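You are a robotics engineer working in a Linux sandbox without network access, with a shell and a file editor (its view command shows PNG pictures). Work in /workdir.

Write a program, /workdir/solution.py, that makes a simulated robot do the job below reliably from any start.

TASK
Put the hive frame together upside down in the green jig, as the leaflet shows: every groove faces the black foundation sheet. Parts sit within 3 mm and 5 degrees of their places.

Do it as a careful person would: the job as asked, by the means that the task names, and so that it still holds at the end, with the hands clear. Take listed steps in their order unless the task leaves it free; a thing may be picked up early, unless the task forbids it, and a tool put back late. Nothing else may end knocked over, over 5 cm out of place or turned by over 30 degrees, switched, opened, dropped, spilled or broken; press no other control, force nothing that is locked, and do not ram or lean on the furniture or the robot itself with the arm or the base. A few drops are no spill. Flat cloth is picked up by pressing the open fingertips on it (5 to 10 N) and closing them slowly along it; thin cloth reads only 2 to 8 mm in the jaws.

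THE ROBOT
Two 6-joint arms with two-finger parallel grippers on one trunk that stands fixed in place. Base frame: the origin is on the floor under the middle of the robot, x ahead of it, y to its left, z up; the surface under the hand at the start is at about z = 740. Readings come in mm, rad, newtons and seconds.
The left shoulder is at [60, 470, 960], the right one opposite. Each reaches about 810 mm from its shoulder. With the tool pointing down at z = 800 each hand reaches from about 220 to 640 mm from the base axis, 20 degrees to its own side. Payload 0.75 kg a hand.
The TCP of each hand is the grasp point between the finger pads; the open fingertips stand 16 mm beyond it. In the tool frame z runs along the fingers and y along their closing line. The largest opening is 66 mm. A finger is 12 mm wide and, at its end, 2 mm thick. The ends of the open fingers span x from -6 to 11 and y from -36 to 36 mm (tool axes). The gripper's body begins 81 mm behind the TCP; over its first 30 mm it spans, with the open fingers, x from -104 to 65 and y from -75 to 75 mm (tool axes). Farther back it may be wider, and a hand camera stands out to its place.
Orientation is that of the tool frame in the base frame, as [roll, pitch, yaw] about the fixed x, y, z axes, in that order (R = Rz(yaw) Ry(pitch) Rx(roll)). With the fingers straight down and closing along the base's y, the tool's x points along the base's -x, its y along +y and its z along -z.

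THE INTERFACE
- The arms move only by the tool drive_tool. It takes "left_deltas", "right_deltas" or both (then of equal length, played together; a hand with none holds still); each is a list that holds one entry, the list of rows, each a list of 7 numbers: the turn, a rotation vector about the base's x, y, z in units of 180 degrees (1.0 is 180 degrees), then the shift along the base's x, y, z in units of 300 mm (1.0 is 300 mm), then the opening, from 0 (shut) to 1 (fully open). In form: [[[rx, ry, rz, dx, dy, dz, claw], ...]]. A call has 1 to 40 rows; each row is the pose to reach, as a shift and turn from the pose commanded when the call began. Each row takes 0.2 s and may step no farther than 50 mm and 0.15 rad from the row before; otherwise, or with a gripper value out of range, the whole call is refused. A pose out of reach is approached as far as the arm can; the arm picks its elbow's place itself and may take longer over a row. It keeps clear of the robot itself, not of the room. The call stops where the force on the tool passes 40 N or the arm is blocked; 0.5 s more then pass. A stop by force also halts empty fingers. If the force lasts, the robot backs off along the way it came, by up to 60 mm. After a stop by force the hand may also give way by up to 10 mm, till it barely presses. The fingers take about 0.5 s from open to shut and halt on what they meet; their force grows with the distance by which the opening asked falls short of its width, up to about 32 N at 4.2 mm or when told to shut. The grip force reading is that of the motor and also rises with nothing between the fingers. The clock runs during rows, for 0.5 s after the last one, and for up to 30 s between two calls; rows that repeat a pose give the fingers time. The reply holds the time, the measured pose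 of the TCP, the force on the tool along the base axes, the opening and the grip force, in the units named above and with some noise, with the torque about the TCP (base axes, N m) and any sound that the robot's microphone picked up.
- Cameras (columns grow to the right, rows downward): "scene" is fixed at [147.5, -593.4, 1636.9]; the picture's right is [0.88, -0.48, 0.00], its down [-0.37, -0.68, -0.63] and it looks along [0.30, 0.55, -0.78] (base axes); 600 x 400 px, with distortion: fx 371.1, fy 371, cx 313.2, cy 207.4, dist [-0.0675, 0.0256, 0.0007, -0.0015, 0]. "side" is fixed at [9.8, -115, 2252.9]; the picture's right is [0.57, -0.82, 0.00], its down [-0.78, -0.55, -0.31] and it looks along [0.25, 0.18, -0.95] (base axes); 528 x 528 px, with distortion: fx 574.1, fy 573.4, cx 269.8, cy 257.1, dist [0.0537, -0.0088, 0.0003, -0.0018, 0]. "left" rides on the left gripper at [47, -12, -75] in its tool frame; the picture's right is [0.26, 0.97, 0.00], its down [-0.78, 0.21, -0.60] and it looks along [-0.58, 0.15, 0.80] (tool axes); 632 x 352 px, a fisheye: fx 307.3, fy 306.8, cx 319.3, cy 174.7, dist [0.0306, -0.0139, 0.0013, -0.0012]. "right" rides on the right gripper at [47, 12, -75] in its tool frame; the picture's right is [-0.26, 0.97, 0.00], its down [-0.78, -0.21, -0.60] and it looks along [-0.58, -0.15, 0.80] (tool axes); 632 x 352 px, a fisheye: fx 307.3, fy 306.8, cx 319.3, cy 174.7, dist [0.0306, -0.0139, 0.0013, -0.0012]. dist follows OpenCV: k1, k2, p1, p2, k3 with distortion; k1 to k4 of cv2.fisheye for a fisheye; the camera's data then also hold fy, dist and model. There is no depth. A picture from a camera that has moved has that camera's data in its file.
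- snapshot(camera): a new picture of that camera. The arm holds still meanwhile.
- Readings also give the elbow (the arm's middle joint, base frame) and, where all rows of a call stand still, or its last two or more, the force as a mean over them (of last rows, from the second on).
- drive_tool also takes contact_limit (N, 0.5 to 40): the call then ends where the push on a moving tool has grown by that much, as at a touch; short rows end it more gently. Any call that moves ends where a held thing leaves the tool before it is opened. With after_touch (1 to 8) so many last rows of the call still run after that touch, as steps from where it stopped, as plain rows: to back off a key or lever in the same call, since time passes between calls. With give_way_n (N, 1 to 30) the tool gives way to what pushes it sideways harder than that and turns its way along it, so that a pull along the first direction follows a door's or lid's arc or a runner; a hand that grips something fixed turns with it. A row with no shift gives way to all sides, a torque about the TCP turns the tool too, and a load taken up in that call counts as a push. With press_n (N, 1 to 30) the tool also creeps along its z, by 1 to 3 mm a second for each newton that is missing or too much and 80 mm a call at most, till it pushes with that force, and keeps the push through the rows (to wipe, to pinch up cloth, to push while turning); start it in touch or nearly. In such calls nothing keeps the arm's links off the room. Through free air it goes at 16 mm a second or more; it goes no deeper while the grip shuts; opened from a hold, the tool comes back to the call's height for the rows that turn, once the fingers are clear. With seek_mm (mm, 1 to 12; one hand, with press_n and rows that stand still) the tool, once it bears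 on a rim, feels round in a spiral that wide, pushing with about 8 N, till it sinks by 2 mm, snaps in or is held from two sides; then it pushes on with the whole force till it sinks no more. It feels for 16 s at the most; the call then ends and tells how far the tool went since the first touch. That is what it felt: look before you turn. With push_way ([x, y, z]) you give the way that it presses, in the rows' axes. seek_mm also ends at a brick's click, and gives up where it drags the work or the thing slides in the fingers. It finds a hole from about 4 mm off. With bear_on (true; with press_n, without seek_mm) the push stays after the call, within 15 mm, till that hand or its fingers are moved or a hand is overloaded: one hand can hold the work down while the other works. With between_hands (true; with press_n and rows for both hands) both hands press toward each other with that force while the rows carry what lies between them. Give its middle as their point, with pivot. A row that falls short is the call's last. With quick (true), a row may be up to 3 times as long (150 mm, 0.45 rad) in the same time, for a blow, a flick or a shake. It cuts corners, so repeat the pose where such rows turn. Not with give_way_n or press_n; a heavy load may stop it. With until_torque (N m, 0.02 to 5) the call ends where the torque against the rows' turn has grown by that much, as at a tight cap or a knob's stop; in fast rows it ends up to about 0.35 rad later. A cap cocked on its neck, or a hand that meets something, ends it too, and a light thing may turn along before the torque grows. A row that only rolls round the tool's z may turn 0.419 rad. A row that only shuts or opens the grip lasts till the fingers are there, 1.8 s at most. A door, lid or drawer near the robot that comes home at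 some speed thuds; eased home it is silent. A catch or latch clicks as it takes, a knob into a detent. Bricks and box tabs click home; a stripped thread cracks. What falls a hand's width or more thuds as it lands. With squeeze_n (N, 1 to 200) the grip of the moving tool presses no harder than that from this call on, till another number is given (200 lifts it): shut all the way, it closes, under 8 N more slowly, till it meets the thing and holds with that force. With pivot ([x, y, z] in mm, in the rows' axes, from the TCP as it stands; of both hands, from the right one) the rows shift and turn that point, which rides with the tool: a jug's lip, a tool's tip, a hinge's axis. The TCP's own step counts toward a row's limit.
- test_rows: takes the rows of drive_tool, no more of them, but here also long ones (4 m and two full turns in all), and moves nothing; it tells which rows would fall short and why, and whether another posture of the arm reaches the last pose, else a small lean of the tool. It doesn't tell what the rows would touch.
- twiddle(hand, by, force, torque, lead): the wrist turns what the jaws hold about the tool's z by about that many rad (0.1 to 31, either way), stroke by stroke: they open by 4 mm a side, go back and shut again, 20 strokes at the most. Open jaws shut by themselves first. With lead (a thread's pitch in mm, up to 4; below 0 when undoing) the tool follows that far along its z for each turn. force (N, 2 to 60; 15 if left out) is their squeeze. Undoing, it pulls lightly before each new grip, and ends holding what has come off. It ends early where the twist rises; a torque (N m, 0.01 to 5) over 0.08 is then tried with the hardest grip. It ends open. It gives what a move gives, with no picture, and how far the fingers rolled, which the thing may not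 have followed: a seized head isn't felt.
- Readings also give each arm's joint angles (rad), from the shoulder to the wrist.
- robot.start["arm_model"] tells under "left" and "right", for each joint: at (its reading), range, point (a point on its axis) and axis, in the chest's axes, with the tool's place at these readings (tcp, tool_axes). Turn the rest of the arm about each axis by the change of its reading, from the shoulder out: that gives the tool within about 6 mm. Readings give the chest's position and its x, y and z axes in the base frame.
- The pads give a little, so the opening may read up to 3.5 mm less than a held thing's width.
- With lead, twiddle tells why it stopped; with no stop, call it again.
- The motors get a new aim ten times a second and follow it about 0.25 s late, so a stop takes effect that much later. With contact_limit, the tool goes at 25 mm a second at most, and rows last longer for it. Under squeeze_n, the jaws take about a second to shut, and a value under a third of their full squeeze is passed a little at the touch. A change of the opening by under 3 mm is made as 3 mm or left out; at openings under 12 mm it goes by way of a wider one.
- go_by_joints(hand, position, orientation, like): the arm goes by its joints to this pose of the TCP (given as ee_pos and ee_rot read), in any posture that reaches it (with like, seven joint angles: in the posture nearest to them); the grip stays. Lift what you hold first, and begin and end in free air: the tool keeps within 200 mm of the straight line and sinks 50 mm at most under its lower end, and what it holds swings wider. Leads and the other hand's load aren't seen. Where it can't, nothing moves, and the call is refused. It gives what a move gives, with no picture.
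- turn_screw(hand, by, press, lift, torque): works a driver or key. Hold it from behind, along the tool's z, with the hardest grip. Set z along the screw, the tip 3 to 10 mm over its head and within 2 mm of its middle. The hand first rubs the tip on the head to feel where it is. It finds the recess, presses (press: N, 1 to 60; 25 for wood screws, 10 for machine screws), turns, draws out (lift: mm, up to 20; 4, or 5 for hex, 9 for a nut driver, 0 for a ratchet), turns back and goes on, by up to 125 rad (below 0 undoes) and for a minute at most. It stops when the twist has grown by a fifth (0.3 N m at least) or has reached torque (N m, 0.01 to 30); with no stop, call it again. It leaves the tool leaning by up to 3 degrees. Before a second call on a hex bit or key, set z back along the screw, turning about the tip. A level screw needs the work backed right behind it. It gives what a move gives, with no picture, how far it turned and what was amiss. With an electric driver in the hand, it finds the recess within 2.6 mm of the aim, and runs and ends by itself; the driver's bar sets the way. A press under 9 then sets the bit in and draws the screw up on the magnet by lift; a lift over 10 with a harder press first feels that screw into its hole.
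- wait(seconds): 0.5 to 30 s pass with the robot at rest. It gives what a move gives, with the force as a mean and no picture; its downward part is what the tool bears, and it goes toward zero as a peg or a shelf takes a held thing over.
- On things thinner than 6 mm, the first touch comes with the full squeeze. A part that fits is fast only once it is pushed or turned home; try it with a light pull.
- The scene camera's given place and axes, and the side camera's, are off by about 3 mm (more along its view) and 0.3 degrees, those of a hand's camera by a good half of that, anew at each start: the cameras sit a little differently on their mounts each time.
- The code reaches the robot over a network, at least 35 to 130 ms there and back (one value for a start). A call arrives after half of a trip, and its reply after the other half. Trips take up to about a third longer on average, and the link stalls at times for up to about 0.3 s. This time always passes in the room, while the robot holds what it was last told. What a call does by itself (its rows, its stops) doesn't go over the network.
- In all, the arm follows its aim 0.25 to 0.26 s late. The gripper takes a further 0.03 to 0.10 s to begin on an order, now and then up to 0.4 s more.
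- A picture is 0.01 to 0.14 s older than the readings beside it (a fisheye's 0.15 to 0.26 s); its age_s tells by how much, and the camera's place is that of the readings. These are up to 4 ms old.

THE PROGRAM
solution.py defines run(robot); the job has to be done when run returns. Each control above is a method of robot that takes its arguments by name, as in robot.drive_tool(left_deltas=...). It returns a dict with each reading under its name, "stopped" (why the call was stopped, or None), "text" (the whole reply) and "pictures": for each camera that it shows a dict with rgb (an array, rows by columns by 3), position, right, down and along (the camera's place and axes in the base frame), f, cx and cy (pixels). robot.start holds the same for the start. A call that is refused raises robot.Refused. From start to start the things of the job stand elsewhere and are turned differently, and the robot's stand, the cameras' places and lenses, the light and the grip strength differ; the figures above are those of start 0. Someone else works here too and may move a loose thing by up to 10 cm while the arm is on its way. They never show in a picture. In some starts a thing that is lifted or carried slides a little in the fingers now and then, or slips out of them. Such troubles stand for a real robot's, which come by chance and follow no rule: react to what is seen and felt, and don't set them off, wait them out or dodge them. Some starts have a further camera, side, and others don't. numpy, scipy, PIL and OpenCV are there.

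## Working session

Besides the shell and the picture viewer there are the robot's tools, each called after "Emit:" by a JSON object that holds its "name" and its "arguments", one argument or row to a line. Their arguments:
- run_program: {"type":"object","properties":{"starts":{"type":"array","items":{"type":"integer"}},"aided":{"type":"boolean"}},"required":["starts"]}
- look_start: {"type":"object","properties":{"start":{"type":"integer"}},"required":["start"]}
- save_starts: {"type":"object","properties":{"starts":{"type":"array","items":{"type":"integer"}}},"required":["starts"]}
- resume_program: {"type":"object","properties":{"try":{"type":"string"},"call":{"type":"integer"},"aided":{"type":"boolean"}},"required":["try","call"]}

Start 0 reads:
t: 0.0
left_ee_pos: [319.9, 721.5, 995.8]
left_ee_rot: [-3.123, -0.021, -3.14]
left_wrist_force: [0.4, -0.1, 0.1]
left_moment: [0.0, 0.02, 0.04]
left_opening: 65.9
left_finger_force: 0.1
left_joint angles: [-0.768, 0.047, 0.0, 1.73, 0.0, 1.393, -0.768]
left_elbow: [113.0, 521.1, 1257.0]
right_ee_pos: [337.7, -99.3, 1004.5]
right_ee_rot: [-3.128, -0.011, -3.136]
right_wrist_force: [-0.2, 0.1, 0.6]
right_moment: [0.04, -0.02, -0.01]
right_opening: 65.9
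right_finger_force: 0.0
right_joint angles: [0.929, 0.38, 0.0, 1.23, 0.0, 1.548, 0.922]
right_elbow: [159.9, -336.0, 1216.0]
chest position: [0.0, 0.1, 960.0]
chest axes: [[1.0, 0.0, 0.0], [0.0, 1.0, 0.0], [0.0, 0.0, 1.0]]
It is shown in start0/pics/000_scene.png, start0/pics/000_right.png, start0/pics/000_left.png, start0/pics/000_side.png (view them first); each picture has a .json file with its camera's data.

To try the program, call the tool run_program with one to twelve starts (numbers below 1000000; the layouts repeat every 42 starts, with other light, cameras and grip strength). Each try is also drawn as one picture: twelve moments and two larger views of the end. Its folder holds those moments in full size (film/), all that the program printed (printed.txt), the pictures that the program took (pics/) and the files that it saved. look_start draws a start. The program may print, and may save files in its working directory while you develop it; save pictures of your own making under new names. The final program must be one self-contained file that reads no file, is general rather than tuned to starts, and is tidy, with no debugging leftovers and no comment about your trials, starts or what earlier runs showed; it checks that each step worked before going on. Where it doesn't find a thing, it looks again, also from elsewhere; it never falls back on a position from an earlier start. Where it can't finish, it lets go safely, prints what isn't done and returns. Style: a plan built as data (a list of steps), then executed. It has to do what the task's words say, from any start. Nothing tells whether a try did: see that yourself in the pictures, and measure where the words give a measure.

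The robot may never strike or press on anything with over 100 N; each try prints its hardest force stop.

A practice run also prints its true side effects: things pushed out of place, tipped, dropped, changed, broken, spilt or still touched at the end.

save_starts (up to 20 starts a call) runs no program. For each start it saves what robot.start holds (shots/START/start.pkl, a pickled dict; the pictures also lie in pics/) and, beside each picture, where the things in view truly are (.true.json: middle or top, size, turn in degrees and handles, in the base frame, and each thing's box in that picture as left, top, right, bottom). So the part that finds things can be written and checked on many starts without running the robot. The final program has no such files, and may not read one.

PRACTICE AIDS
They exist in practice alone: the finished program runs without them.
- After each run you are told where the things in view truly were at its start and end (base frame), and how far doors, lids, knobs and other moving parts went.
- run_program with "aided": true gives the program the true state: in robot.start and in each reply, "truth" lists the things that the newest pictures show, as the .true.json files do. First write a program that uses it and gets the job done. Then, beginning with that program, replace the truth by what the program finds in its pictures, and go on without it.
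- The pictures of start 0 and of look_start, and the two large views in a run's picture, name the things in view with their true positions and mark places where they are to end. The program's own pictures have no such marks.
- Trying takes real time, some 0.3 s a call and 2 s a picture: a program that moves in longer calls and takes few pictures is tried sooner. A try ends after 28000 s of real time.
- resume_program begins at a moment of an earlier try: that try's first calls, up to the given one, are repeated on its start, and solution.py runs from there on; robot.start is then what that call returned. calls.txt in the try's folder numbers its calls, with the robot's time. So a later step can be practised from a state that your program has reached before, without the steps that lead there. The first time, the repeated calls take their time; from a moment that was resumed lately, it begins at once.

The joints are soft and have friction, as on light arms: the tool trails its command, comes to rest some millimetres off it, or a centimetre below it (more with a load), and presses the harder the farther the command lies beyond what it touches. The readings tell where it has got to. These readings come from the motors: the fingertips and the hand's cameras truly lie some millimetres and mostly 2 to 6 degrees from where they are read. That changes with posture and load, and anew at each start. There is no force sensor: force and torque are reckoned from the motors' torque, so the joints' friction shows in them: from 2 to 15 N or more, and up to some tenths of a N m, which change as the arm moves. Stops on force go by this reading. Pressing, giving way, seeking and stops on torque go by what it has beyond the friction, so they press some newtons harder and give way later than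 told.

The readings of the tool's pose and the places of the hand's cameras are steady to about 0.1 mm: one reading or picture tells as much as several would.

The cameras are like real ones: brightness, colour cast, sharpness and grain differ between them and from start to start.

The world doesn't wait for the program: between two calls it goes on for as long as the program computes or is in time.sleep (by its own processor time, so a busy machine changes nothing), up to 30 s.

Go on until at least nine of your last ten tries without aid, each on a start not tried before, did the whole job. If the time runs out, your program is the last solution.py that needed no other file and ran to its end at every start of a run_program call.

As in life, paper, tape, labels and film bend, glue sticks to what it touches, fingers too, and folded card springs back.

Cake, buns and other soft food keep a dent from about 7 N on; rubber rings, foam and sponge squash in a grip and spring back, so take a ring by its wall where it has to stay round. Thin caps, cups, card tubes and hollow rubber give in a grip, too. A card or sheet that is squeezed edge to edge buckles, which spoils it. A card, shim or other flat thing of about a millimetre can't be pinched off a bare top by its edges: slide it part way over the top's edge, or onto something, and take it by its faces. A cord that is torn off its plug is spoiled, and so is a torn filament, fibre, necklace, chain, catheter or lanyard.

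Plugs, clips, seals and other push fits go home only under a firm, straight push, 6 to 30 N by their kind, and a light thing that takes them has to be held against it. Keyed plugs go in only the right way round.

```bash
cd /workdir; ls -laR . | head -60; nproc; free -g; python3 -c "import numpy, scipy, cv2, PIL; print(numpy.__version__, scipy.__version__, cv2.__version__, PIL.__version__)"; python3 --version
```

```text
.:
total 16
drwxr-xr-x  4 agent agent 4096 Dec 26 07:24 .
drwxr-xr-x 22 root  root  4096 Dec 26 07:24 ..
drwxr-xr-x  2 agent agent 4096 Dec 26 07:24 pics
drwxr-xr-x  3 agent agent 4096 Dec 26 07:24 start0

./pics:
total 8
drwxr-xr-x 2 agent agent 4096 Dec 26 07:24 .
drwxr-xr-x 4 agent agent 4096 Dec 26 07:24 ..

./start0:
total 12
drwxr-xr-x 3 agent agent 4096 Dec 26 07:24 .
drwxr-xr-x 4 agent agent 4096 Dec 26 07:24 ..
drwxr-xr-x 2 agent agent 4096 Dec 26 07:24 pics

./start0/pics:
total 1360
drwxr-xr-x 2 agent agent   4096 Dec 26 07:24 .
drwxr-xr-x 3 agent agent   4096 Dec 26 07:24 ..
-rw-r--r-- 1 agent agent    272 Jan  1  1970 000_left.json
-rw-r--r-- 1 agent agent 308323 Jan  1  1970 000_left.png
-rw-r--r-- 1 agent agent    275 Jan  1  1970 000_right.json
-rw-r--r-- 1 agent agent 332153 Jan  1  1970 000_right.png
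-rw-r--r-- 1 agent agent    275 Jan  1  1970 000_scene.json
-rw-r--r-- 1 agent agent 346298 Jan  1  1970 000_scene.png
-rw-r--r-- 1 agent agent    273 Jan  1  1970 000_side.json
-rw-r--r-- 1 agent agent 372025 Jan  1  1970 000_side.png
2
               total        used        free      shared  buff/cache   available
Mem:               3           0           3           0           0           3
Swap:              0           0           0
2.3.5 1.16.1 4.12.0 12.3.0
Python 3.13.15
```

View /workdir/start0/pics/000_scene.png

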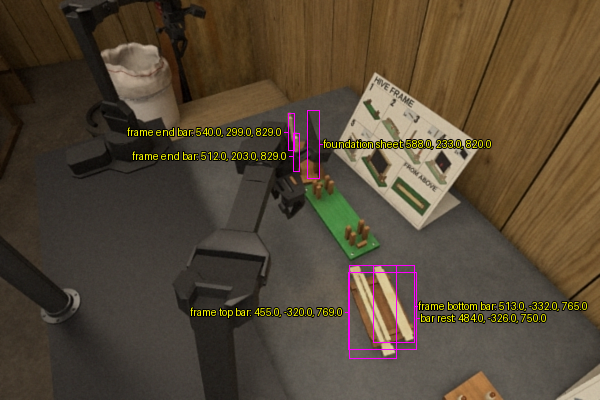

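View /workdir/start0/pics/000_right.png

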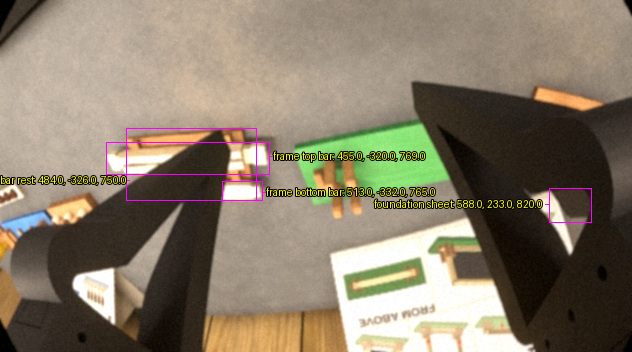

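View /workdir/start0/pics/000_left.png

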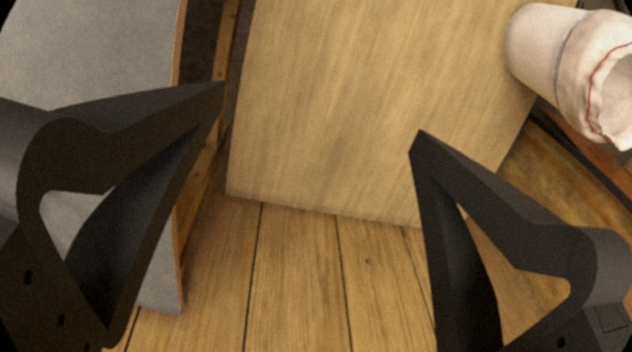

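View /workdir/start0/pics/000_side.png

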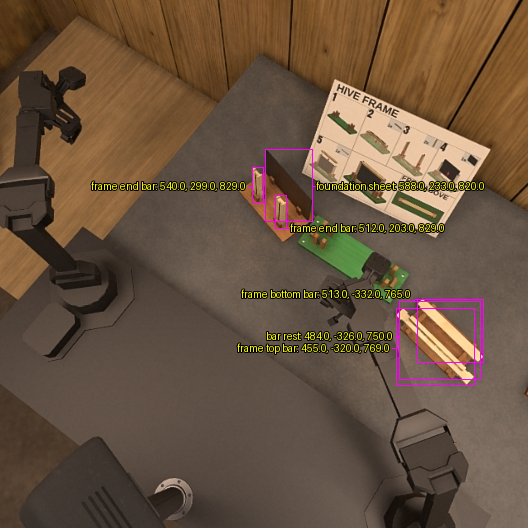

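Emit:
{"name": "save_starts", "arguments": {
  "starts": [0,1,2,3,4,5,6,7,8,9,10,11,12,13,14,15,16,17,18,19]
}}

```text
shots/0: start.pkl, pics/000_scene.true.json, pics/000_right.true.json, pics/000_left.true.json, pics/000_side.true.json
shots/1: start.pkl, pics/000_scene.true.json, pics/000_right.true.json, pics/000_left.true.json, pics/000_side.true.json
shots/2: start.pkl, pics/000_scene.true.json, pics/000_right.true.json, pics/000_left.true.json, pics/000_side.true.json
shots/3: start.pkl, pics/000_scene.true.json, pics/000_right.true.json, pics/000_left.true.json, pics/000_side.true.json
shots/4: start.pkl, pics/000_scene.true.json, pics/000_right.true.json, pics/000_left.true.json, pics/000_side.true.json
shots/5: start.pkl, pics/000_scene.true.json, pics/000_right.true.json, pics/000_left.true.json, pics/000_side.true.json
shots/6: start.pkl, pics/000_scene.true.json, pics/000_right.true.json, pics/000_left.true.json, pics/000_side.true.json
shots/7: start.pkl, pics/000_scene.true.json, pics/000_right.true.json, pics/000_left.true.json, pics/000_side.true.json
shots/8: start.pkl, pics/000_scene.true.json, pics/000_right.true.json, pics/000_left.true.json, pics/000_side.true.json
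shots/9: start.pkl, pics/000_scene.true.json, pics/000_right.true.json, pics/000_left.true.json, pics/000_side.true.json
shots/10: start.pkl, pics/000_scene.true.json, pics/000_right.true.json, pics/000_left.true.json, pics/000_side.true.json
shots/11: start.pkl, pics/000_scene.true.json, pics/000_right.true.json, pics/000_left.true.json, pics/000_side.true.json
shots/12: start.pkl, pics/000_scene.true.json, pics/000_right.true.json, pics/000_left.true.json, pics/000_side.true.json
shots/13: start.pkl, pics/000_scene.true.json, pics/000_right.true.json, pics/000_left.true.json, pics/000_side.true.json
shots/14: start.pkl, pics/000_scene.true.json, pics/000_right.true.json, pics/000_left.true.json, pics/000_side.true.json
shots/15: start.pkl, pics/000_scene.true.json, pics/000_right.true.json, pics/000_left.true.json, pics/000_side.true.json
shots/16: start.pkl, pics/000_scene.true.json, pics/000_right.true.json, pics/000_left.true.json, pics/000_side.true.json
shots/17: start.pkl, pics/000_scene.true.json, pics/000_right.true.json, pics/000_left.true.json, pics/000_side.true.json
shots/18: start.pkl, pics/000_scene.true.json, pics/000_right.true.json, pics/000_left.true.json, pics/000_side.true.json
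shots/19: start.pkl, pics/000_scene.true.json, pics/000_right.true.json, pics/000_left.true.json, pics/000_side.true.json
```

```bash
cd /workdir; cat start0/pics/*.json; echo; ls -R shots | head -40
```

```text
{"position": [273.8, 709.9, 1072.2], "right": [-0.2577, 0.9662, -0.0139], "down": [0.787, 0.2182, 0.577], "along": [0.5605, 0.1377, -0.8166], "f": 307.3, "cx": 319.3, "cy": 174.7, "fy": 306.8, "dist": [0.0306, -0.0139, 0.0013, -0.0012], "model": "fisheye", "age_s": 0.174}{"position": [291.3, -86.4, 1080.7], "right": [0.2513, 0.9678, -0.0163], "down": [0.7825, -0.1932, 0.5918], "along": [0.5697, -0.1614, -0.8058], "f": 307.3, "cx": 319.3, "cy": 174.7, "fy": 306.8, "dist": [0.0306, -0.0139, 0.0013, -0.0012], "model": "fisheye", "age_s": 0.173}{"position": [147.5, -593.4, 1636.9], "right": [0.8799, -0.4751, 0.0], "down": [-0.3693, -0.6839, -0.6293], "along": [0.299, 0.5537, -0.7772], "f": 371.1, "cx": 313.2, "cy": 207.4, "fy": 371.0, "dist": [-0.0675, 0.0256, 0.0007, -0.0015, 0], "model": "radial", "age_s": 0.048}{"position": [9.8, -115.0, 2252.9], "right": [0.5734, -0.8193, 0.0], "down": [-0.779, -0.5451, -0.3099], "along": [0.2539, 0.1777, -0.9508], "f": 574.1, "cx": 269.8, "cy": 257.1, "fy": 573.4, "dist": [0.0537, -0.0088, 0.0003, -0.0018, 0], "model": "radial", "age_s": 0.044}
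shots:
0
1
10
11
12
13
14
15
16
17
18
19
2
3
4
5
6
7
8
9

shots/0:
pics
start.pkl

shots/0/pics:
000_left.json
000_left.png
000_left.true.json
000_right.json
000_right.png
000_right.true.json
000_scene.json
000_scene.png
000_scene.true.json
000_side.json
000_side.png
000_side.true.json
```

Emit:
{"name": "save_starts", "arguments": {
  "starts": [20,21,22,23,24,25,26,27,28,29]
}}

```text
shots/20: start.pkl, pics/000_scene.true.json, pics/000_right.true.json, pics/000_left.true.json, pics/000_side.true.json
shots/21: start.pkl, pics/000_scene.true.json, pics/000_right.true.json, pics/000_left.true.json, pics/000_side.true.json
shots/22: start.pkl, pics/000_scene.true.json, pics/000_right.true.json, pics/000_left.true.json, pics/000_side.true.json
shots/23: start.pkl, pics/000_scene.true.json, pics/000_right.true.json, pics/000_left.true.json, pics/000_side.true.json
shots/24: start.pkl, pics/000_scene.true.json, pics/000_right.true.json, pics/000_left.true.json, pics/000_side.true.json
shots/25: start.pkl, pics/000_scene.true.json, pics/000_right.true.json, pics/000_left.true.json, pics/000_side.true.json
shots/26: start.pkl, pics/000_scene.true.json, pics/000_right.true.json, pics/000_left.true.json, pics/000_side.true.json
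shots/27: start.pkl, pics/000_scene.true.json, pics/000_right.true.json, pics/000_left.true.json, pics/000_side.true.json
shots/28: start.pkl, pics/000_scene.true.json, pics/000_right.true.json, pics/000_left.true.json, pics/000_side.true.json
shots/29: start.pkl, pics/000_scene.true.json, pics/000_right.true.json, pics/000_left.true.json, pics/000_side.true.json
```

```bash
cd /workdir; cat shots/0/pics/000_scene.true.json; echo; cat shots/0/pics/000_side.true.json; echo; python3 -c "
import pickle
s=pickle.load(open('shots/0/start.pkl','rb'))
for k,v in s.items():
    if k=='pictures':
        for c,p in v.items():
            print(c,{a:(b if a!='rgb' else b.shape) for a,b in p.items()})
    else: print(k,repr(v))
"
```

```text
{"time_s": 0.0, "things": [{"name": "frame top bar", "centre": [455.0, -320.0, 769.0], "size": [241.0, 27.0, 19.0], "yaw": -102.0, "tilt": 0, "foot_top_z": [760.0, 779.0], "box": [349, 265, 396, 358]}, {"name": "frame end bar", "centre": [540.0, 299.0, 829.0], "size": [35.0, 10.0, 159.0], "yaw": -106.0, "tilt": 0, "foot_top_z": [750.0, 909.0], "box": [288, 113, 294, 150]}, {"name": "frame end bar", "centre": [512.0, 203.0, 829.0], "size": [35.0, 10.0, 159.0], "yaw": -106.0, "tilt": 0, "foot_top_z": [750.0, 909.0], "box": [293, 133, 299, 171]}, {"name": "foundation sheet", "centre": [588.0, 233.0, 820.0], "size": [191.0, 3.0, 141.0], "yaw": -106.0, "tilt": 0, "foot_top_z": [750.0, 891.0], "box": [307, 110, 319, 178]}, {"name": "frame bottom bar", "centre": [513.0, -332.0, 765.0], "size": [206.0, 25.0, 10.0], "yaw": -102.0, "tilt": 0, "foot_top_z": [760.0, 770.0], "box": [373, 265, 414, 342]}, {"name": "bar rest", "centre": [484.0, -326.0, 750.0], "size": [180.0, 110.0, 20.0], "yaw": -102.0, "tilt": 0, "foot_top_z": [740.0, 760.0], "box": [348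, 272, 416, 349]}]}
{"time_s": 0.0, "things": [{"name": "frame top bar", "centre": [455.0, -320.0, 769.0], "size": [241.0, 27.0, 19.0], "yaw": -102.0, "tilt": 0, "foot_top_z": [760.0, 779.0], "box": [396, 308, 474, 385]}, {"name": "frame end bar", "centre": [540.0, 299.0, 829.0], "size": [35.0, 10.0, 159.0], "yaw": -106.0, "tilt": 0, "foot_top_z": [750.0, 909.0], "box": [252, 167, 263, 202]}, {"name": "frame end bar", "centre": [512.0, 203.0, 829.0], "size": [35.0, 10.0, 159.0], "yaw": -106.0, "tilt": 0, "foot_top_z": [750.0, 909.0], "box": [275, 195, 286, 228]}, {"name": "foundation sheet", "centre": [588.0, 233.0, 820.0], "size": [191.0, 3.0, 141.0], "yaw": -106.0, "tilt": 0, "foot_top_z": [750.0, 891.0], "box": [265, 149, 312, 221]}, {"name": "frame bottom bar", "centre": [513.0, -332.0, 765.0], "size": [206.0, 25.0, 10.0], "yaw": -102.0, "tilt": 0, "foot_top_z": [760.0, 770.0], "box": [417, 299, 483, 362]}, {"name": "bar rest", "centre": [484.0, -326.0, 750.0], "size": [180.0, 110.0, 20.0], "yaw": -102.0, "tilt": 0, "foot_top_z": [740.0, 760.0], "box": [399, 301, 480, 379]}]}
stopped None
text 't: 0.0\nleft_ee_pos: [319.9, 721.5, 995.8]\nleft_ee_rot: [-3.123, -0.021, -3.14]\nleft_wrist_force: [0.4, -0.1, 0.1]\nleft_moment: [0.0, 0.02, 0.04]\nleft_opening: 65.9\nleft_finger_force: 0.1\nleft_joint angles: [-0.768, 0.047, 0.0, 1.73, 0.0, 1.393, -0.768]\nleft_elbow: [113.0, 521.1, 1257.0]\nright_ee_pos: [337.7, -99.3, 1004.5]\nright_ee_rot: [-3.128, -0.011, -3.136]\nright_wrist_force: [-0.2, 0.1, 0.6]\nright_moment: [0.04, -0.02, -0.01]\nright_opening: 65.9\nright_finger_force: 0.0\nright_joint angles: [0.929, 0.38, 0.0, 1.23, 0.0, 1.548, 0.922]\nright_elbow: [159.9, -336.0, 1216.0]\nchest position: [0.0, 0.1, 960.0]\nchest axes: [[1.0, 0.0, 0.0], [0.0, 1.0, 0.0], [0.0,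 0.0, 1.0]]'
t 0.0
left_ee_pos [319.9, 721.5, 995.8]
left_ee_rot [-3.123, -0.021, -3.14]
left_wrist_force [0.4, -0.1, 0.1]
left_moment [0.0, 0.02, 0.04]
left_opening 65.9
left_finger_force 0.1
left_joint angles [-0.768, 0.047, 0.0, 1.73, 0.0, 1.393, -0.768]
left_elbow [113.0, 521.1, 1257.0]
right_ee_pos [337.7, -99.3, 1004.5]
right_ee_rot [-3.128, -0.011, -3.136]
right_wrist_force [-0.2, 0.1, 0.6]
right_moment [0.04, -0.02, -0.01]
right_opening 65.9
right_finger_force 0.0
right_joint angles [0.929, 0.38, 0.0, 1.23, 0.0, 1.548, 0.922]
right_elbow [159.9, -336.0, 1216.0]
chest position [0.0, 0.1, 960.0]
chest axes [[1.0, 0.0, 0.0], [0.0, 1.0, 0.0], [0.0, 0.0, 1.0]]
scene {'position': array([ 147.5, -593.4, 1636.9]), 'right': array([ 0.8799, -0.4751,  0.    ]), 'down': array([-0.3693, -0.6839, -0.6293]), 'along': array([ 0.299 ,  0.5537, -0.7772]), 'f': 371.1, 'cx': 313.2, 'cy': 207.4, 'fy': 371.0, 'dist': array([-0.0675,  0.0256,  0.0007, -0.0015,  0.    ]), 'model': 'radial', 'age_s': 0.048, 'rgb': (400, 600, 3)}
right {'position': array([ 291.3,  -86.4, 1080.7]), 'right': array([ 0.2513,  0.9678, -0.0163]), 'down': array([ 0.7825, -0.1932,  0.5918]), 'along': array([ 0.5697, -0.1614, -0.8058]), 'f': 307.3, 'cx': 319.3, 'cy': 174.7, 'fy': 306.8, 'dist': array([ 0.0306, -0.0139,  0.0013, -0.0012]), 'model': 'fisheye', 'age_s': 0.173, 'rgb': (352, 632, 3)}
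left {'position': array([ 273.8,  709.9, 1072.2]), 'right': array([-0.2577,  0.9662, -0.0139]), 'down': array([0.787 , 0.2182, 0.577 ]), 'along': array([ 0.5605,  0.1377, -0.8166]), 'f': 307.3, 'cx': 319.3, 'cy': 174.7, 'fy': 306.8, 'dist': array([ 0.0306, -0.0139,  0.0013, -0.0012]), 'model': 'fisheye', 'age_s': 0.174, 'rgb': (352, 632, 3)}
side {'position': array([   9.8, -115. , 2252.9]), 'right': array([ 0.5734, -0.8193,  0.    ]), 'down': array([-0.779 , -0.5451, -0.3099]), 'along': array([ 0.2539,  0.1777, -0.9508]), 'f': 574.1, 'cx': 269.8, 'cy': 257.1, 'fy': 573.4, 'dist': array([ 0.0537, -0.0088,  0.0003, -0.0018,  0.    ]), 'model': 'radial', 'age_s': 0.044, 'rgb': (528, 528, 3)}
arm_model {'left': {'at': [-0.76882, 0.04765, 0.0, 1.72962, -0.00087, 1.39312, -0.7676], 'range': [[-3.05433, 3.05433], [-1.81514, 1.22173], [0.0, 0.0], [0.03491, 3.10669], [-3.05433, 3.05433], [-1.8326, 2.19911], [-3.05433, 3.05433]], 'point': [[60.0, 470.0, -48.0], [60.0, 470.0, 0.0], [60.0, 470.0, 0.0], [113.0, 521.3, 296.8], [253.7, 657.4, 255.8], [324.1, 725.4, 235.3], [321.8, 723.4, 130.6]], 'axis': [[0.0, 0.0, -1.0], [-0.6953, 0.7188, 0.0], [0.0, 0.0, 0.0], [-0.6953, 0.7188, 0.0], [-0.7035, -0.6805, 0.205], [-0.6951, 0.7189, 0.0009], [0.0212, 0.0194, 0.9996]], 'slides': [False, False, False, False, False, False, False], 'tcp': [319.9, 721.6, 35.7], 'tool_axes': [[-0.9998, -0.0017, 0.0205], [-0.0021, 0.9998, -0.0193], [-0.0205, -0.0194, -0.9996]]}, 'right': {'at': [0.92782, 0.38101, 0.0, 1.23011, 0.00035, 1.54828, 0.92188], 'range': [[-3.05433, 3.05433], [-1.81514, 1.22173], [0.0, 0.0], [0.03491, 3.10669], [-3.05433, 3.05433], [-1.8326, 2.19911], [-3.05433, 3.05433]], 'point': [[60.0, -470.0, -48.1], [60.0, -470.0, 0.0], [60.0, -470.0, 0.0], [160.0, -336.5, 256.3], [279.9, -176.5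, 248.3], [339.8, -96.6, 244.2], [338.6, -98.1, 139.5]], 'axis': [[0.0, 0.0, 1.0], [-0.8003, 0.5996, 0.0], [0.0, 0.0, 0.0], [-0.8003, 0.5996, 0.0], [0.5991, 0.7996, -0.0404], [-0.8003, 0.5996, 0.0004], [-0.011, -0.0141, -0.9998]], 'slides': [False, False, False, False, False, False, False], 'tcp': [337.7, -99.4, 44.5], 'tool_axes': [[-0.9999, -0.005, 0.0103], [-0.0052, 0.9999, -0.014], [-0.0102, -0.0141, -0.9998]]}}
```

Emit:
{"name": "save_starts", "arguments": {
  "starts": [30,31]
}}

```text
shots/30: start.pkl, pics/000_scene.true.json, pics/000_right.true.json, pics/000_left.true.json, pics/000_side.true.json
shots/31: start.pkl, pics/000_scene.true.json, pics/000_right.true.json, pics/000_left.true.json, pics/000_side.true.json
```

```bash
cd /workdir; mkdir -p dev view; cat > dev/summ.py <<'E'
import pickle,json,glob,numpy as np
for i in range(32):
    s=pickle.load(open(f'shots/{i}/start.pkl','rb'))
    th={}
    for f in glob.glob(f'shots/{i}/pics/*.true.json'):
        for t in json.load(open(f))['things']:
            th[(t['name'],tuple(t['centre']))]=t
    print(i,[k for k in s if k in('scene','side','left','right')], s['scene']['position'], s['scene']['rgb'].shape,round(s['scene']['f']), s['left_ee_pos'],s['right_ee_pos'])
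    for k,t in sorted(th.items()):
        print('    ',t['name'],t['centre'],t['size'],t['yaw'],t['tilt'],{a:b for a,b in t.items() if a not in('name','centre','size','yaw','tilt','box','foot_top_z')})
E
python3 dev/summ.py
```

```text
Traceback (most recent call last):
  File "/workdir/dev/summ.py", line 8, in <module>
    print(i,[k for k in s if k in('scene','side','left','right')], s['scene']['position'], s['scene']['rgb'].shape,round(s['scene']['f']), s['left_ee_pos'],s['right_ee_pos'])
                                                                   ~^^^^^^^^^
KeyError: 'scene'
```

```bash
cd /workdir; sed -i "s/print(i,\[k for k in s if k in('scene','side','left','right')\], s\['scene'\]\['position'\], s\['scene'\]\['rgb'\].shape,round(s\['scene'\]\['f'\])/P=s['pictures']; print(i,list(P), P['scene']['position'], P['scene']['rgb'].shape,round(P['scene']['f'])/" dev/summ.py; python3 dev/summ.py
```

```text
0 ['scene', 'right', 'left', 'side'] [ 147.5 -593.4 1636.9] (400, 600, 3) 371 [319.9, 721.5, 995.8] [337.7, -99.3, 1004.5]
     bar rest [484.0, -326.0, 750.0] [180.0, 110.0, 20.0] -102.0 0 {}
     foundation sheet [588.0, 233.0, 820.0] [191.0, 3.0, 141.0] -106.0 0 {}
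     frame bottom bar [513.0, -332.0, 765.0] [206.0, 25.0, 10.0] -102.0 0 {}
     frame end bar [512.0, 203.0, 829.0] [35.0, 10.0, 159.0] -106.0 0 {}
     frame end bar [540.0, 299.0, 829.0] [35.0, 10.0, 159.0] -106.0 0 {}
     frame top bar [455.0, -320.0, 769.0] [241.0, 27.0, 19.0] -102.0 0 {}
1 ['scene', 'right', 'left', 'side'] [  47.9  913.4 1577.1] (400, 600, 3) 396 [321.4, 720.2, 994.6] [326.1, -134.0, 1005.5]
     bar rest [417.0, -301.0, 750.0] [180.0, 110.0, 20.0] -60.0 0 {}
     foundation sheet [602.0, 260.0, 820.0] [191.0, 3.0, 141.0] -60.0 0 {}
     frame bottom bar [443.0, -286.0, 765.0] [206.0, 25.0, 10.0] -60.0 0 {}
     frame end bar [521.0, 271.0, 829.0] [35.0, 10.0, 159.0] -60.0 0 {}
     frame end bar [571.0, 184.0, 829.0] [35.0, 10.0, 159.0] -60.0 0 {}
     frame top bar [391.0, -316.0, 769.0] [241.0, 27.0, 19.0] -60.0 0 {}
     hive frame leaflet [718.0, -173.0, 873.0] [420.0, 193.0, 265.0] -93.0 0 {}
2 ['scene', 'right', 'left', 'side'] [ 269.5  570.4 1586.5] (400, 600, 3) 426 [271.7, 98.8, 1077.3] [334.6, -109.7, 1039.9]
     bar rest [527.0, -335.0, 750.0] [180.0, 110.0, 20.0] -118.0 0 {}
     foundation sheet [477.0, 239.0, 820.0] [191.0, 3.0, 141.0] -115.0 0 {}
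     frame bottom bar [554.0, -349.0, 765.0] [206.0, 25.0, 10.0] -118.0 0 {}
     frame end bar [397.0, 222.0, 829.0] [35.0, 10.0, 159.0] -115.0 0 {}
     frame end bar [440.0, 312.0, 829.0] [35.0, 10.0, 159.0] -115.0 0 {}
     frame parts rack [445.0, 254.0, 761.0] [200.0, 120.0, 42.0] -115.0 0 {}
     frame top bar [500.0, -321.0, 769.0] [241.0, 27.0, 19.0] -118.0 0 {}
3 ['scene', 'right', 'left', 'side'] [ -46.1 -633.7 1879.2] (400, 600, 3) 513 [344.6, 235.4, 1021.4] [338.4, -96.9, 977.4]
     bar rest [561.0, -266.0, 750.0] [180.0, 110.0, 20.0] -125.0 0 {}
     foundation sheet [525.0, 293.0, 820.0] [191.0, 3.0, 141.0] -80.0 0 {}
     frame bottom bar [585.0, -283.0, 765.0] [206.0, 25.0, 10.0] -125.0 0 {}
     frame end bar [452.0, 331.0, 829.0] [35.0, 10.0, 159.0] -80.0 0 {}
     frame end bar [469.0, 232.0, 829.0] [35.0, 10.0, 159.0] -80.0 0 {}
     frame parts rack [490.0, 287.0, 761.0] [200.0, 120.0, 42.0] -80.0 0 {}
     frame top bar [536.0, -249.0, 769.0] [241.0, 27.0, 19.0] -125.0 0 {}
     hive frame leaflet [704.0, 95.0, 873.0] [420.0, 193.0, 265.0] -93.0 0 {}
4 ['scene', 'right', 'left', 'side'] [ 207.9  607.1 1600.4] (400, 600, 3) 412 [351.4, 226.9, 1031.0] [342.7, -79.4, 998.3]
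     bar rest [599.0, -207.0, 750.0] [180.0, 110.0, 20.0] -70.0 0 {}
     foundation sheet [489.0, 357.0, 820.0] [191.0, 3.0, 141.0] -109.0 0 {}
     frame bottom bar [627.0, -197.0, 765.0] [206.0, 25.0, 10.0] -70.0 0 {}
     frame end bar [411.0, 331.0, 829.0] [35.0, 10.0, 159.0] -109.0 0 {}
     frame end bar [444.0, 425.0, 829.0] [35.0, 10.0, 159.0] -109.0 0 {}
     frame parts rack [456.0, 368.0, 761.0] [200.0, 120.0, 42.0] -109.0 0 {}
     frame top bar [571.0, -217.0, 769.0] [241.0, 27.0, 19.0] -70.0 0 {}
5 ['scene', 'right', 'left', 'side'] [ 216.7  691.6 1361.8] (400, 600, 3) 513 [312.6, 166.0, 1094.5] [321.6, -145.0, 1010.3]
     bar rest [473.0, -287.0, 750.0] [180.0, 110.0, 20.0] -92.0 0 {}
     foundation sheet [510.0, 255.0, 820.0] [191.0, 3.0, 141.0] -60.0 0 {}
     frame bottom bar [503.0, -288.0, 765.0] [206.0, 25.0, 10.0] -92.0 0 {}
     frame end bar [429.0, 266.0, 829.0] [35.0, 10.0, 159.0] -60.0 0 {}
     frame end bar [478.0, 179.0, 829.0] [35.0, 10.0, 159.0] -60.0 0 {}
     frame parts rack [480.0, 238.0, 761.0] [200.0, 120.0, 42.0] -60.0 0 {}
     frame top bar [443.0, -287.0, 769.0] [241.0, 27.0, 19.0] -92.0 0 {}
6 ['scene', 'right', 'left', 'side'] [ 817.6 -669.8 1513.8] (400, 600, 3) 438 [402.1, 232.1, 1029.2] [273.6, -91.4, 1058.7]
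     bar rest [431.0, -319.0, 750.0] [180.0, 110.0, 20.0] -67.0 0 {}
     foundation sheet [474.0, 261.0, 820.0] [191.0, 3.0, 141.0] -63.0 0 {}
     frame bottom bar [459.0, -307.0, 765.0] [206.0, 25.0, 10.0] -67.0 0 {}
     frame end bar [394.0, 276.0, 829.0] [35.0, 10.0, 159.0] -63.0 0 {}
     frame end bar [439.0, 187.0, 829.0] [35.0, 10.0, 159.0] -63.0 0 {}
     frame parts rack [443.0, 245.0, 761.0] [200.0, 120.0, 42.0] -63.0 0 {}
     frame top bar [404.0, -330.0, 769.0] [241.0, 27.0, 19.0] -67.0 0 {}
7 ['scene', 'right', 'left', 'side'] [ -55.2 -875.2 2223.6] (400, 600, 3) 513 [334.8, 250.6, 1074.7] [338.2, -99.0, 1017.0]
     bar rest [538.0, -264.0, 750.0] [180.0, 110.0, 20.0] -75.0 0 {}
     foundation sheet [562.0, 351.0, 820.0] [191.0, 3.0, 141.0] -99.0 0 {}
     frame bottom bar [567.0, -256.0, 765.0] [206.0, 25.0, 10.0] -75.0 0 {}
     frame end bar [490.0, 312.0, 829.0] [35.0, 10.0, 159.0] -99.0 0 {}
     frame end bar [505.0, 410.0, 829.0] [35.0, 10.0, 159.0] -99.0 0 {}
     frame parts rack [527.0, 356.0, 761.0] [200.0, 120.0, 42.0] -99.0 0 {}
     frame top bar [509.0, -272.0, 769.0] [241.0, 27.0, 19.0] -75.0 0 {}
8 ['scene', 'right', 'left', 'side'] [ 771.   511.8 1652.7] (400, 600, 3) 420 [351.2, 276.6, 1013.2] [343.6, -77.7, 1005.8]
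     bar rest [425.0, -279.0, 750.0] [180.0, 110.0, 20.0] -95.0 0 {}
     foundation sheet [517.0, 364.0, 820.0] [191.0, 3.0, 141.0] -81.0 0 {}
     frame bottom bar [455.0, -282.0, 765.0] [206.0, 25.0, 10.0] -95.0 0 {}
     frame end bar [444.0, 403.0, 829.0] [35.0, 10.0, 159.0] -81.0 0 {}
     frame end bar [461.0, 305.0, 829.0] [35.0, 10.0, 159.0] -81.0 0 {}
     frame parts rack [482.0, 359.0, 761.0] [200.0, 120.0, 42.0] -81.0 0 {}
     frame top bar [395.0, -277.0, 769.0] [241.0, 27.0, 19.0] -95.0 0 {}
9 ['scene', 'right', 'left', 'side'] [ 252.8 -596.8 1645.1] (400, 600, 3) 341 [337.8, 102.2, 1011.8] [364.6, -201.9, 1006.7]
     bar rest [499.0, -360.0, 750.0] [180.0, 110.0, 20.0] -100.0 0 {}
     foundation sheet [496.0, 205.0, 820.0] [191.0, 3.0, 141.0] -117.0 0 {}
     frame bottom bar [529.0, -365.0, 765.0] [206.0, 25.0, 10.0] -100.0 0 {}
     frame end bar [415.0, 189.0, 829.0] [35.0, 10.0, 159.0] -117.0 0 {}
     frame end bar [460.0, 278.0, 829.0] [35.0, 10.0, 159.0] -117.0 0 {}
     frame parts rack [465.0, 220.0, 761.0] [200.0, 120.0, 42.0] -117.0 0 {}
     frame top bar [470.0, -355.0, 769.0] [241.0, 27.0, 19.0] -100.0 0 {}
     hive frame leaflet [727.0, -58.0, 873.0] [420.0, 193.0, 265.0] -84.0 0 {}
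10 ['scene', 'right', 'left', 'side'] [-178.4  989.3 1886.5] (400, 600, 3) 513 [309.6, 733.6, 1045.2] [279.8, -69.5, 1051.5]
     bar rest [472.0, -292.0, 750.0] [180.0, 110.0, 20.0] -85.0 0 {}
     foundation sheet [606.0, 258.0, 820.0] [191.0, 3.0, 141.0] -104.0 0 {}
     frame bottom bar [502.0, -289.0, 765.0] [206.0, 25.0, 10.0] -85.0 0 {}
     frame end bar [531.0, 225.0, 829.0] [35.0, 10.0, 159.0] -104.0 0 {}
     frame end bar [555.0, 322.0, 829.0] [35.0, 10.0, 159.0] -104.0 0 {}
     frame top bar [442.0, -295.0, 769.0] [241.0, 27.0, 19.0] -85.0 0 {}
11 ['scene', 'right', 'left', 'side'] [-180.8  977.1 1909.6] (400, 600, 3) 513 [265.6, 769.2, 1040.9] [279.9, -69.3, 1067.0]
     bar rest [546.0, -219.0, 750.0] [180.0, 110.0, 20.0] -117.0 0 {}
     foundation sheet [628.0, 376.0, 820.0] [191.0, 3.0, 141.0] -83.0 0 {}
     frame bottom bar [573.0, -233.0, 765.0] [206.0, 25.0, 10.0] -117.0 0 {}
     frame end bar [558.0, 418.0, 829.0] [35.0, 10.0, 159.0] -83.0 0 {}
     frame end bar [570.0, 319.0, 829.0] [35.0, 10.0, 159.0] -83.0 0 {}
     frame top bar [520.0, -205.0, 769.0] [241.0, 27.0, 19.0] -117.0 0 {}
12 ['scene', 'right', 'left', 'side'] [  92.6 -559.4 2084.4] (400, 600, 3) 513 [284.5, 752.0, 1080.6] [344.2, -76.3, 1019.0]
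     bar rest [623.0, -262.0, 750.0] [180.0, 110.0, 20.0] -91.0 0 {}
     foundation sheet [626.0, 327.0, 820.0] [191.0, 3.0, 141.0] -111.0 0 {}
     frame bottom bar [653.0, -263.0, 765.0] [206.0, 25.0, 10.0] -91.0 0 {}
     frame end bar [547.0, 304.0, 829.0] [35.0, 10.0, 159.0] -111.0 0 {}
     frame end bar [583.0, 397.0, 829.0] [35.0, 10.0, 159.0] -111.0 0 {}
     frame top bar [593.0, -262.0, 769.0] [241.0, 27.0, 19.0] -91.0 0 {}
13 ['scene', 'right', 'left', 'side'] [ 142.2 1000.9 2058.8] (400, 600, 3) 513 [415.3, 769.3, 998.3] [310.4, -168.5, 1073.7]
     bar rest [547.0, -345.0, 750.0] [180.0, 110.0, 20.0] -58.0 0 {}
     foundation sheet [567.0, 201.0, 820.0] [191.0, 3.0, 141.0] -85.0 0 {}
     frame bottom bar [572.0, -329.0, 765.0] [206.0, 25.0, 10.0] -58.0 0 {}
     frame end bar [499.0, 246.0, 829.0] [35.0, 10.0, 159.0] -85.0 0 {}
     frame end bar [507.0, 146.0, 829.0] [35.0, 10.0, 159.0] -85.0 0 {}
     frame top bar [521.0, -361.0, 769.0] [241.0, 27.0, 19.0] -58.0 0 {}
14 ['scene', 'right', 'left', 'side'] [ -25.5 -248.3 1766.1] (400, 600, 3) 513 [288.6, 750.4, 1009.1] [334.8, -109.1, 978.4]
     bar rest [535.0, -261.0, 750.0] [180.0, 110.0, 20.0] -112.0 0 {}
     foundation sheet [539.0, 328.0, 820.0] [191.0, 3.0, 141.0] -61.0 0 {}
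     frame bottom bar [563.0, -272.0, 765.0] [206.0, 25.0, 10.0] -112.0 0 {}
     frame end bar [458.0, 340.0, 829.0] [35.0, 10.0, 159.0] -61.0 0 {}
     frame end bar [506.0, 252.0, 829.0] [35.0, 10.0, 159.0] -61.0 0 {}
     frame top bar [507.0, -249.0, 769.0] [241.0, 27.0, 19.0] -112.0 0 {}
15 ['scene', 'right', 'left', 'side'] [ 310.7 -573.  1691.7] (400, 600, 3) 323 [292.3, 749.0, 1046.2] [271.0, -99.9, 1084.9]
     foundation sheet [576.0, 336.0, 820.0] [191.0, 3.0, 141.0] -65.0 0 {}
     frame bottom bar [551.0, -289.0, 765.0] [206.0, 25.0, 10.0] -92.0 0 {}
     frame end bar [496.0, 354.0, 829.0] [35.0, 10.0, 159.0] -65.0 0 {}
     frame end bar [538.0, 264.0, 829.0] [35.0, 10.0, 159.0] -65.0 0 {}
     frame top bar [491.0, -287.0, 769.0] [241.0, 27.0, 19.0] -92.0 0 {}
16 ['scene', 'right', 'left', 'side'] [  74.2  801.3 1697.5] (400, 600, 3) 354 [304.9, 738.3, 1066.7] [342.3, -83.2, 1029.5]
     bar rest [599.0, -298.0, 750.0] [180.0, 110.0, 20.0] -122.0 0 {}
     foundation sheet [526.0, 251.0, 820.0] [191.0, 3.0, 141.0] -127.0 0 {}
     frame bottom bar [624.0, -314.0, 765.0] [206.0, 25.0, 10.0] -122.0 0 {}
     frame end bar [444.0, 249.0, 829.0] [35.0, 10.0, 159.0] -127.0 0 {}
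     frame end bar [504.0, 330.0, 829.0] [35.0, 10.0, 159.0] -127.0 0 {}
     frame top bar [573.0, -282.0, 769.0] [241.0, 27.0, 19.0] -122.0 0 {}
17 ['scene', 'right', 'left', 'side'] [ 720.8 -511.3 1658.9] (400, 600, 3) 374 [366.1, 201.1, 1027.4] [336.1, -105.3, 1031.2]
     bar rest [461.0, -295.0, 750.0] [180.0, 110.0, 20.0] -87.0 0 {}
     foundation sheet [520.0, 349.0, 820.0] [191.0, 3.0, 141.0] -120.0 0 {}
     frame bottom bar [491.0, -293.0, 765.0] [206.0, 25.0, 10.0] -87.0 0 {}
     frame end bar [439.0, 338.0, 829.0] [35.0, 10.0, 159.0] -120.0 0 {}
     frame end bar [488.0, 425.0, 829.0] [35.0, 10.0, 159.0] -120.0 0 {}
     frame parts rack [490.0, 366.0, 761.0] [200.0, 120.0, 42.0] -120.0 0 {}
     frame top bar [431.0, -296.0, 769.0] [241.0, 27.0, 19.0] -87.0 0 {}
18 ['scene', 'right', 'left', 'side'] [ 282.1 -498.  1689.2] (400, 600, 3) 319 [334.3, 251.4, 1078.9] [332.0, -117.4, 977.9]
     bar rest [503.0, -298.0, 750.0] [180.0, 110.0, 20.0] -74.0 0 {}
     foundation sheet [558.0, 357.0, 820.0] [191.0, 3.0, 141.0] -94.0 0 {}
     frame bottom bar [532.0, -290.0, 765.0] [206.0, 25.0, 10.0] -74.0 0 {}
     frame end bar [490.0, 312.0, 829.0] [35.0, 10.0, 159.0] -94.0 0 {}
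     frame end bar [497.0, 412.0, 829.0] [35.0, 10.0, 159.0] -94.0 0 {}
     frame parts rack [523.0, 360.0, 761.0] [200.0, 120.0, 42.0] -94.0 0 {}
     frame top bar [475.0, -306.0, 769.0] [241.0, 27.0, 19.0] -74.0 0 {}
19 ['scene', 'right', 'left', 'side'] [ -21.   685.4 1722.1] (400, 600, 3) 513 [318.4, 725.1, 1054.3] [337.2, -101.9, 1039.1]
     bar rest [513.0, -356.0, 750.0] [180.0, 110.0, 20.0] -59.0 0 {}
     foundation sheet [561.0, 273.0, 820.0] [191.0, 3.0, 141.0] -89.0 0 {}
     frame bottom bar [539.0, -341.0, 765.0] [206.0, 25.0, 10.0] -59.0 0 {}
     frame end bar [495.0, 322.0, 829.0] [35.0, 10.0, 159.0] -89.0 0 {}
     frame end bar [497.0, 222.0, 829.0] [35.0, 10.0, 159.0] -89.0 0 {}
     frame top bar [487.0, -372.0, 769.0] [241.0, 27.0, 19.0] -59.0 0 {}
20 ['scene', 'right', 'left', 'side'] [ -49.9  688.3 1672.6] (400, 600, 3) 380 [329.3, 710.8, 969.6] [321.4, -145.3, 1014.7]
     foundation sheet [574.0, 266.0, 820.0] [191.0, 3.0, 141.0] -88.0 0 {}
     frame bottom bar [628.0, -387.0, 765.0] [206.0, 25.0, 10.0] -69.0 0 {}
     frame end bar [507.0, 314.0, 829.0] [35.0, 10.0, 159.0] -88.0 0 {}
     frame end bar [510.0, 214.0, 829.0] [35.0, 10.0, 159.0] -88.0 0 {}
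     frame top bar [572.0, -408.0, 769.0] [241.0, 27.0, 19.0] -69.0 0 {}
21 ['scene', 'right', 'left', 'side'] [ 405.6 -949.6 1813.3] (400, 600, 3) 481 [377.9, 176.7, 978.4] [338.6, -94.3, 978.2]
     bar rest [612.0, -316.0, 750.0] [180.0, 110.0, 20.0] -107.0 0 {}
     foundation sheet [517.0, 318.0, 820.0] [191.0, 3.0, 141.0] -77.0 0 {}
     frame bottom bar [641.0, -325.0, 765.0] [206.0, 25.0, 10.0] -107.0 0 {}
     frame end bar [442.0, 352.0, 829.0] [35.0, 10.0, 159.0] -77.0 0 {}
     frame end bar [464.0, 255.0, 829.0] [35.0, 10.0, 159.0] -77.0 0 {}
     frame parts rack [483.0, 310.0, 761.0] [200.0, 120.0, 42.0] -77.0 0 {}
     frame top bar [584.0, -307.0, 769.0] [241.0, 27.0, 19.0] -107.0 0 {}
     hive frame leaflet [717.0, 96.0, 873.0] [420.0, 193.0, 265.0] -91.0 0 {}
22 ['scene', 'right', 'left', 'side'] [-300.   544.1 2089.3] (400, 600, 3) 513 [304.9, 736.3, 998.7] [340.0, -94.0, 1038.5]
     bar rest [438.0, -321.0, 750.0] [180.0, 110.0, 20.0] -74.0 0 {}
     foundation sheet [533.0, 278.0, 820.0] [191.0, 3.0, 141.0] -114.0 0 {}
     frame bottom bar [467.0, -312.0, 765.0] [206.0, 25.0, 10.0] -74.0 0 {}
     frame end bar [454.0, 259.0, 829.0] [35.0, 10.0, 159.0] -114.0 0 {}
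     frame end bar [494.0, 350.0, 829.0] [35.0, 10.0, 159.0] -114.0 0 {}
     frame top bar [409.0, -329.0, 769.0] [241.0, 27.0, 19.0] -74.0 0 {}
23 ['scene', 'right', 'left', 'side'] [ 742.2 -624.8 1543.1] (400, 600, 3) 343 [346.4, 233.9, 1089.4] [335.1, -109.2, 1038.6]
     bar rest [599.0, -301.0, 750.0] [180.0, 110.0, 20.0] -82.0 0 {}
     foundation sheet [499.0, 307.0, 820.0] [191.0, 3.0, 141.0] -101.0 0 {}
     frame bottom bar [629.0, -297.0, 765.0] [206.0, 25.0, 10.0] -82.0 0 {}
     frame end bar [426.0, 270.0, 829.0] [35.0, 10.0, 159.0] -101.0 0 {}
     frame end bar [445.0, 368.0, 829.0] [35.0, 10.0, 159.0] -101.0 0 {}
     frame parts rack [465.0, 314.0, 761.0] [200.0, 120.0, 42.0] -101.0 0 {}
     frame top bar [570.0, -305.0, 769.0] [241.0, 27.0, 19.0] -82.0 0 {}
24 ['scene', 'right', 'left', 'side'] [-297.7 -979.2 1914.2] (400, 600, 3) 513 [329.5, 393.0, 1040.2] [351.9, -4.0, 975.8]
     bar rest [496.0, -172.0, 750.0] [180.0, 110.0, 20.0] -126.0 0 {}
     foundation sheet [490.0, 467.0, 820.0] [191.0, 3.0, 141.0] -73.0 0 {}
     frame bottom bar [520.0, -190.0, 765.0] [206.0, 25.0, 10.0] -126.0 0 {}
     frame end bar [414.0, 497.0, 829.0] [35.0, 10.0, 159.0] -73.0 0 {}
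     frame end bar [442.0, 401.0, 829.0] [35.0, 10.0, 159.0] -73.0 0 {}
     frame parts rack [457.0, 457.0, 761.0] [200.0, 120.0, 42.0] -73.0 0 {}
     frame top bar [471.0, -155.0, 769.0] [241.0, 27.0, 19.0] -126.0 0 {}
25 ['scene', 'right', 'left', 'side'] [ 135.4 -643.4 1954.6] (400, 600, 3) 466 [412.7, 262.5, 1019.9] [343.8, -77.4, 997.7]
     bar rest [440.0, -259.0, 750.0] [180.0, 110.0, 20.0] -74.0 0 {}
     foundation sheet [563.0, 335.0, 820.0] [191.0, 3.0, 141.0] -69.0 0 {}
     frame bottom bar [469.0, -251.0, 765.0] [206.0, 25.0, 10.0] -74.0 0 {}
     frame end bar [484.0, 358.0, 829.0] [35.0, 10.0, 159.0] -69.0 0 {}
     frame end bar [521.0, 265.0, 829.0] [35.0, 10.0, 159.0] -69.0 0 {}
     frame parts rack [531.0, 322.0, 761.0] [200.0, 120.0, 42.0] -69.0 0 {}
     frame top bar [411.0, -268.0, 769.0] [241.0, 27.0, 19.0] -74.0 0 {}
     hive frame leaflet [785.0, 130.0, 873.0] [420.0, 193.0, 265.0] -82.0 0 {}
26 ['scene', 'right', 'left', 'side'] [ 174.  -911.8 2247.8] (400, 600, 3) 513 [344.3, 236.1, 1057.0] [347.2, -57.9, 977.0]
     bar rest [476.0, -237.0, 750.0] [180.0, 110.0, 20.0] -82.0 0 {}
     foundation sheet [475.0, 341.0, 820.0] [191.0, 3.0, 141.0] -114.0 0 {}
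     frame bottom bar [506.0, -232.0, 765.0] [206.0, 25.0, 10.0] -82.0 0 {}
     frame end bar [395.0, 322.0, 829.0] [35.0, 10.0, 159.0] -114.0 0 {}
     frame end bar [436.0, 414.0, 829.0] [35.0, 10.0, 159.0] -114.0 0 {}
     frame parts rack [443.0, 356.0, 761.0] [200.0, 120.0, 42.0] -114.0 0 {}
     frame top bar [447.0, -241.0, 769.0] [241.0, 27.0, 19.0] -82.0 0 {}
27 ['scene', 'right', 'left', 'side'] [ 145.6 1017.3 1712.1] (400, 600, 3) 513 [311.3, 166.7, 1091.0] [339.6, -91.7, 977.6]
     bar rest [445.0, -284.0, 750.0] [180.0, 110.0, 20.0] -84.0 0 {}
     foundation sheet [515.0, 362.0, 820.0] [191.0, 3.0, 141.0] -53.0 0 {}
     frame bottom bar [475.0, -281.0, 765.0] [206.0, 25.0, 10.0] -84.0 0 {}
     frame end bar [433.0, 363.0, 829.0] [35.0, 10.0, 159.0] -53.0 0 {}
     frame end bar [493.0, 283.0, 829.0] [35.0, 10.0, 159.0] -53.0 0 {}
     frame parts rack [487.0, 341.0, 761.0] [200.0, 120.0, 42.0] -53.0 0 {}
     frame top bar [415.0, -287.0, 769.0] [241.0, 27.0, 19.0] -84.0 0 {}
28 ['scene', 'right', 'left', 'side'] [ 191.2  578.7 1469. ] (400, 600, 3) 483 [262.8, 121.5, 1071.6] [267.0, -109.4, 1087.3]
     bar rest [482.0, -315.0, 750.0] [180.0, 110.0, 20.0] -115.0 0 {}
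     foundation sheet [445.0, 184.0, 820.0] [191.0, 3.0, 141.0] -97.0 0 {}
     frame bottom bar [509.0, -328.0, 765.0] [206.0, 25.0, 10.0] -115.0 0 {}
     frame end bar [375.0, 143.0, 829.0] [35.0, 10.0, 159.0] -97.0 0 {}
     frame end bar [387.0, 242.0, 829.0] [35.0, 10.0, 159.0] -97.0 0 {}
     frame parts rack [411.0, 189.0, 761.0] [200.0, 120.0, 42.0] -97.0 0 {}
     frame top bar [455.0, -302.0, 769.0] [241.0, 27.0, 19.0] -115.0 0 {}
29 ['scene', 'right', 'left', 'side'] [ 564.6 1027.5 1505.9] (400, 600, 3) 472 [336.9, 703.2, 1012.5] [326.4, -132.9, 1057.4]
     foundation sheet [517.0, 230.0, 820.0] [191.0, 3.0, 141.0] -76.0 0 {}
     frame bottom bar [656.0, -392.0, 765.0] [206.0, 25.0, 10.0] -125.0 0 {}
     frame end bar [441.0, 262.0, 829.0] [35.0, 10.0, 159.0] -76.0 0 {}
     frame end bar [466.0, 165.0, 829.0] [35.0, 10.0, 159.0] -76.0 0 {}
     frame top bar [607.0, -357.0, 769.0] [241.0, 27.0, 19.0] -125.0 0 {}
30 ['scene', 'right', 'left', 'side'] [ 343.2 -645.2 1357.3] (400, 600, 3) 382 [356.0, 336.2, 1022.0] [352.1, -14.6, 976.5]
     bar rest [442.0, -155.0, 750.0] [180.0, 110.0, 20.0] -113.0 0 {}
     foundation sheet [591.0, 373.0, 820.0] [191.0, 3.0, 141.0] -75.0 0 {}
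     frame bottom bar [469.0, -166.0, 765.0] [206.0, 25.0, 10.0] -113.0 0 {}
     frame end bar [515.0, 405.0, 829.0] [35.0, 10.0, 159.0] -75.0 0 {}
     frame end bar [540.0, 309.0, 829.0] [35.0, 10.0, 159.0] -75.0 0 {}
     frame parts rack [557.0, 365.0, 761.0] [200.0, 120.0, 42.0] -75.0 0 {}
     frame top bar [414.0, -143.0, 769.0] [241.0, 27.0, 19.0] -113.0 0 {}
31 ['scene', 'right', 'left', 'side'] [ 248.2  804.  1755.8] (400, 600, 3) 513 [283.3, 754.4, 1001.1] [343.5, -78.9, 1021.5]
     bar rest [518.0, -229.0, 750.0] [180.0, 110.0, 20.0] -70.0 0 {}
     foundation sheet [547.0, 280.0, 820.0] [191.0, 3.0, 141.0] -126.0 0 {}
     frame bottom bar [546.0, -219.0, 765.0] [206.0, 25.0, 10.0] -70.0 0 {}
     frame end bar [465.0, 278.0, 829.0] [35.0, 10.0, 159.0] -126.0 0 {}
     frame end bar [523.0, 359.0, 829.0] [35.0, 10.0, 159.0] -126.0 0 {}
     frame top bar [489.0, -239.0, 769.0] [241.0, 27.0, 19.0] -70.0 0 {}
```

```bash
cd /workdir; cat > dev/mont.py <<'E'
import pickle,sys,numpy as np,cv2
def mont(ims,cols,pad=2):
    h=max(i.shape[0] for i in ims); w=max(i.shape[1] for i in ims)
    rows=(len(ims)+cols-1)//cols
    M=np.zeros((rows*(h+pad),cols*(w+pad),3),np.uint8)
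    for k,i in enumerate(ims):
        r,c=divmod(k,cols); M[r*(h+pad):r*(h+pad)+i.shape[0],c*(w+pad):c*(w+pad)+i.shape[1]]=i
    return M
if __name__=='__main__':
    cam=sys.argv[1]; ids=[int(a) for a in sys.argv[3:]]
    ims=[]
    for i in ids:
        s=pickle.load(open(f'shots/{i}/start.pkl','rb'))
        im=s['pictures'][cam]['rgb'][:,:,::-1].copy()
        cv2.putText(im,str(i),(5,20),0,0.7,(0,255,255),2); ims.append(im)
    cv2.imwrite(sys.argv[2],mont(ims,3))
E
python3 dev/mont.py scene view/a.png 1 2 3 4 5 6 7 8 9; python3 dev/mont.py side view/b.png 1 2 3 4 5 6
```

```text
(no output)
```

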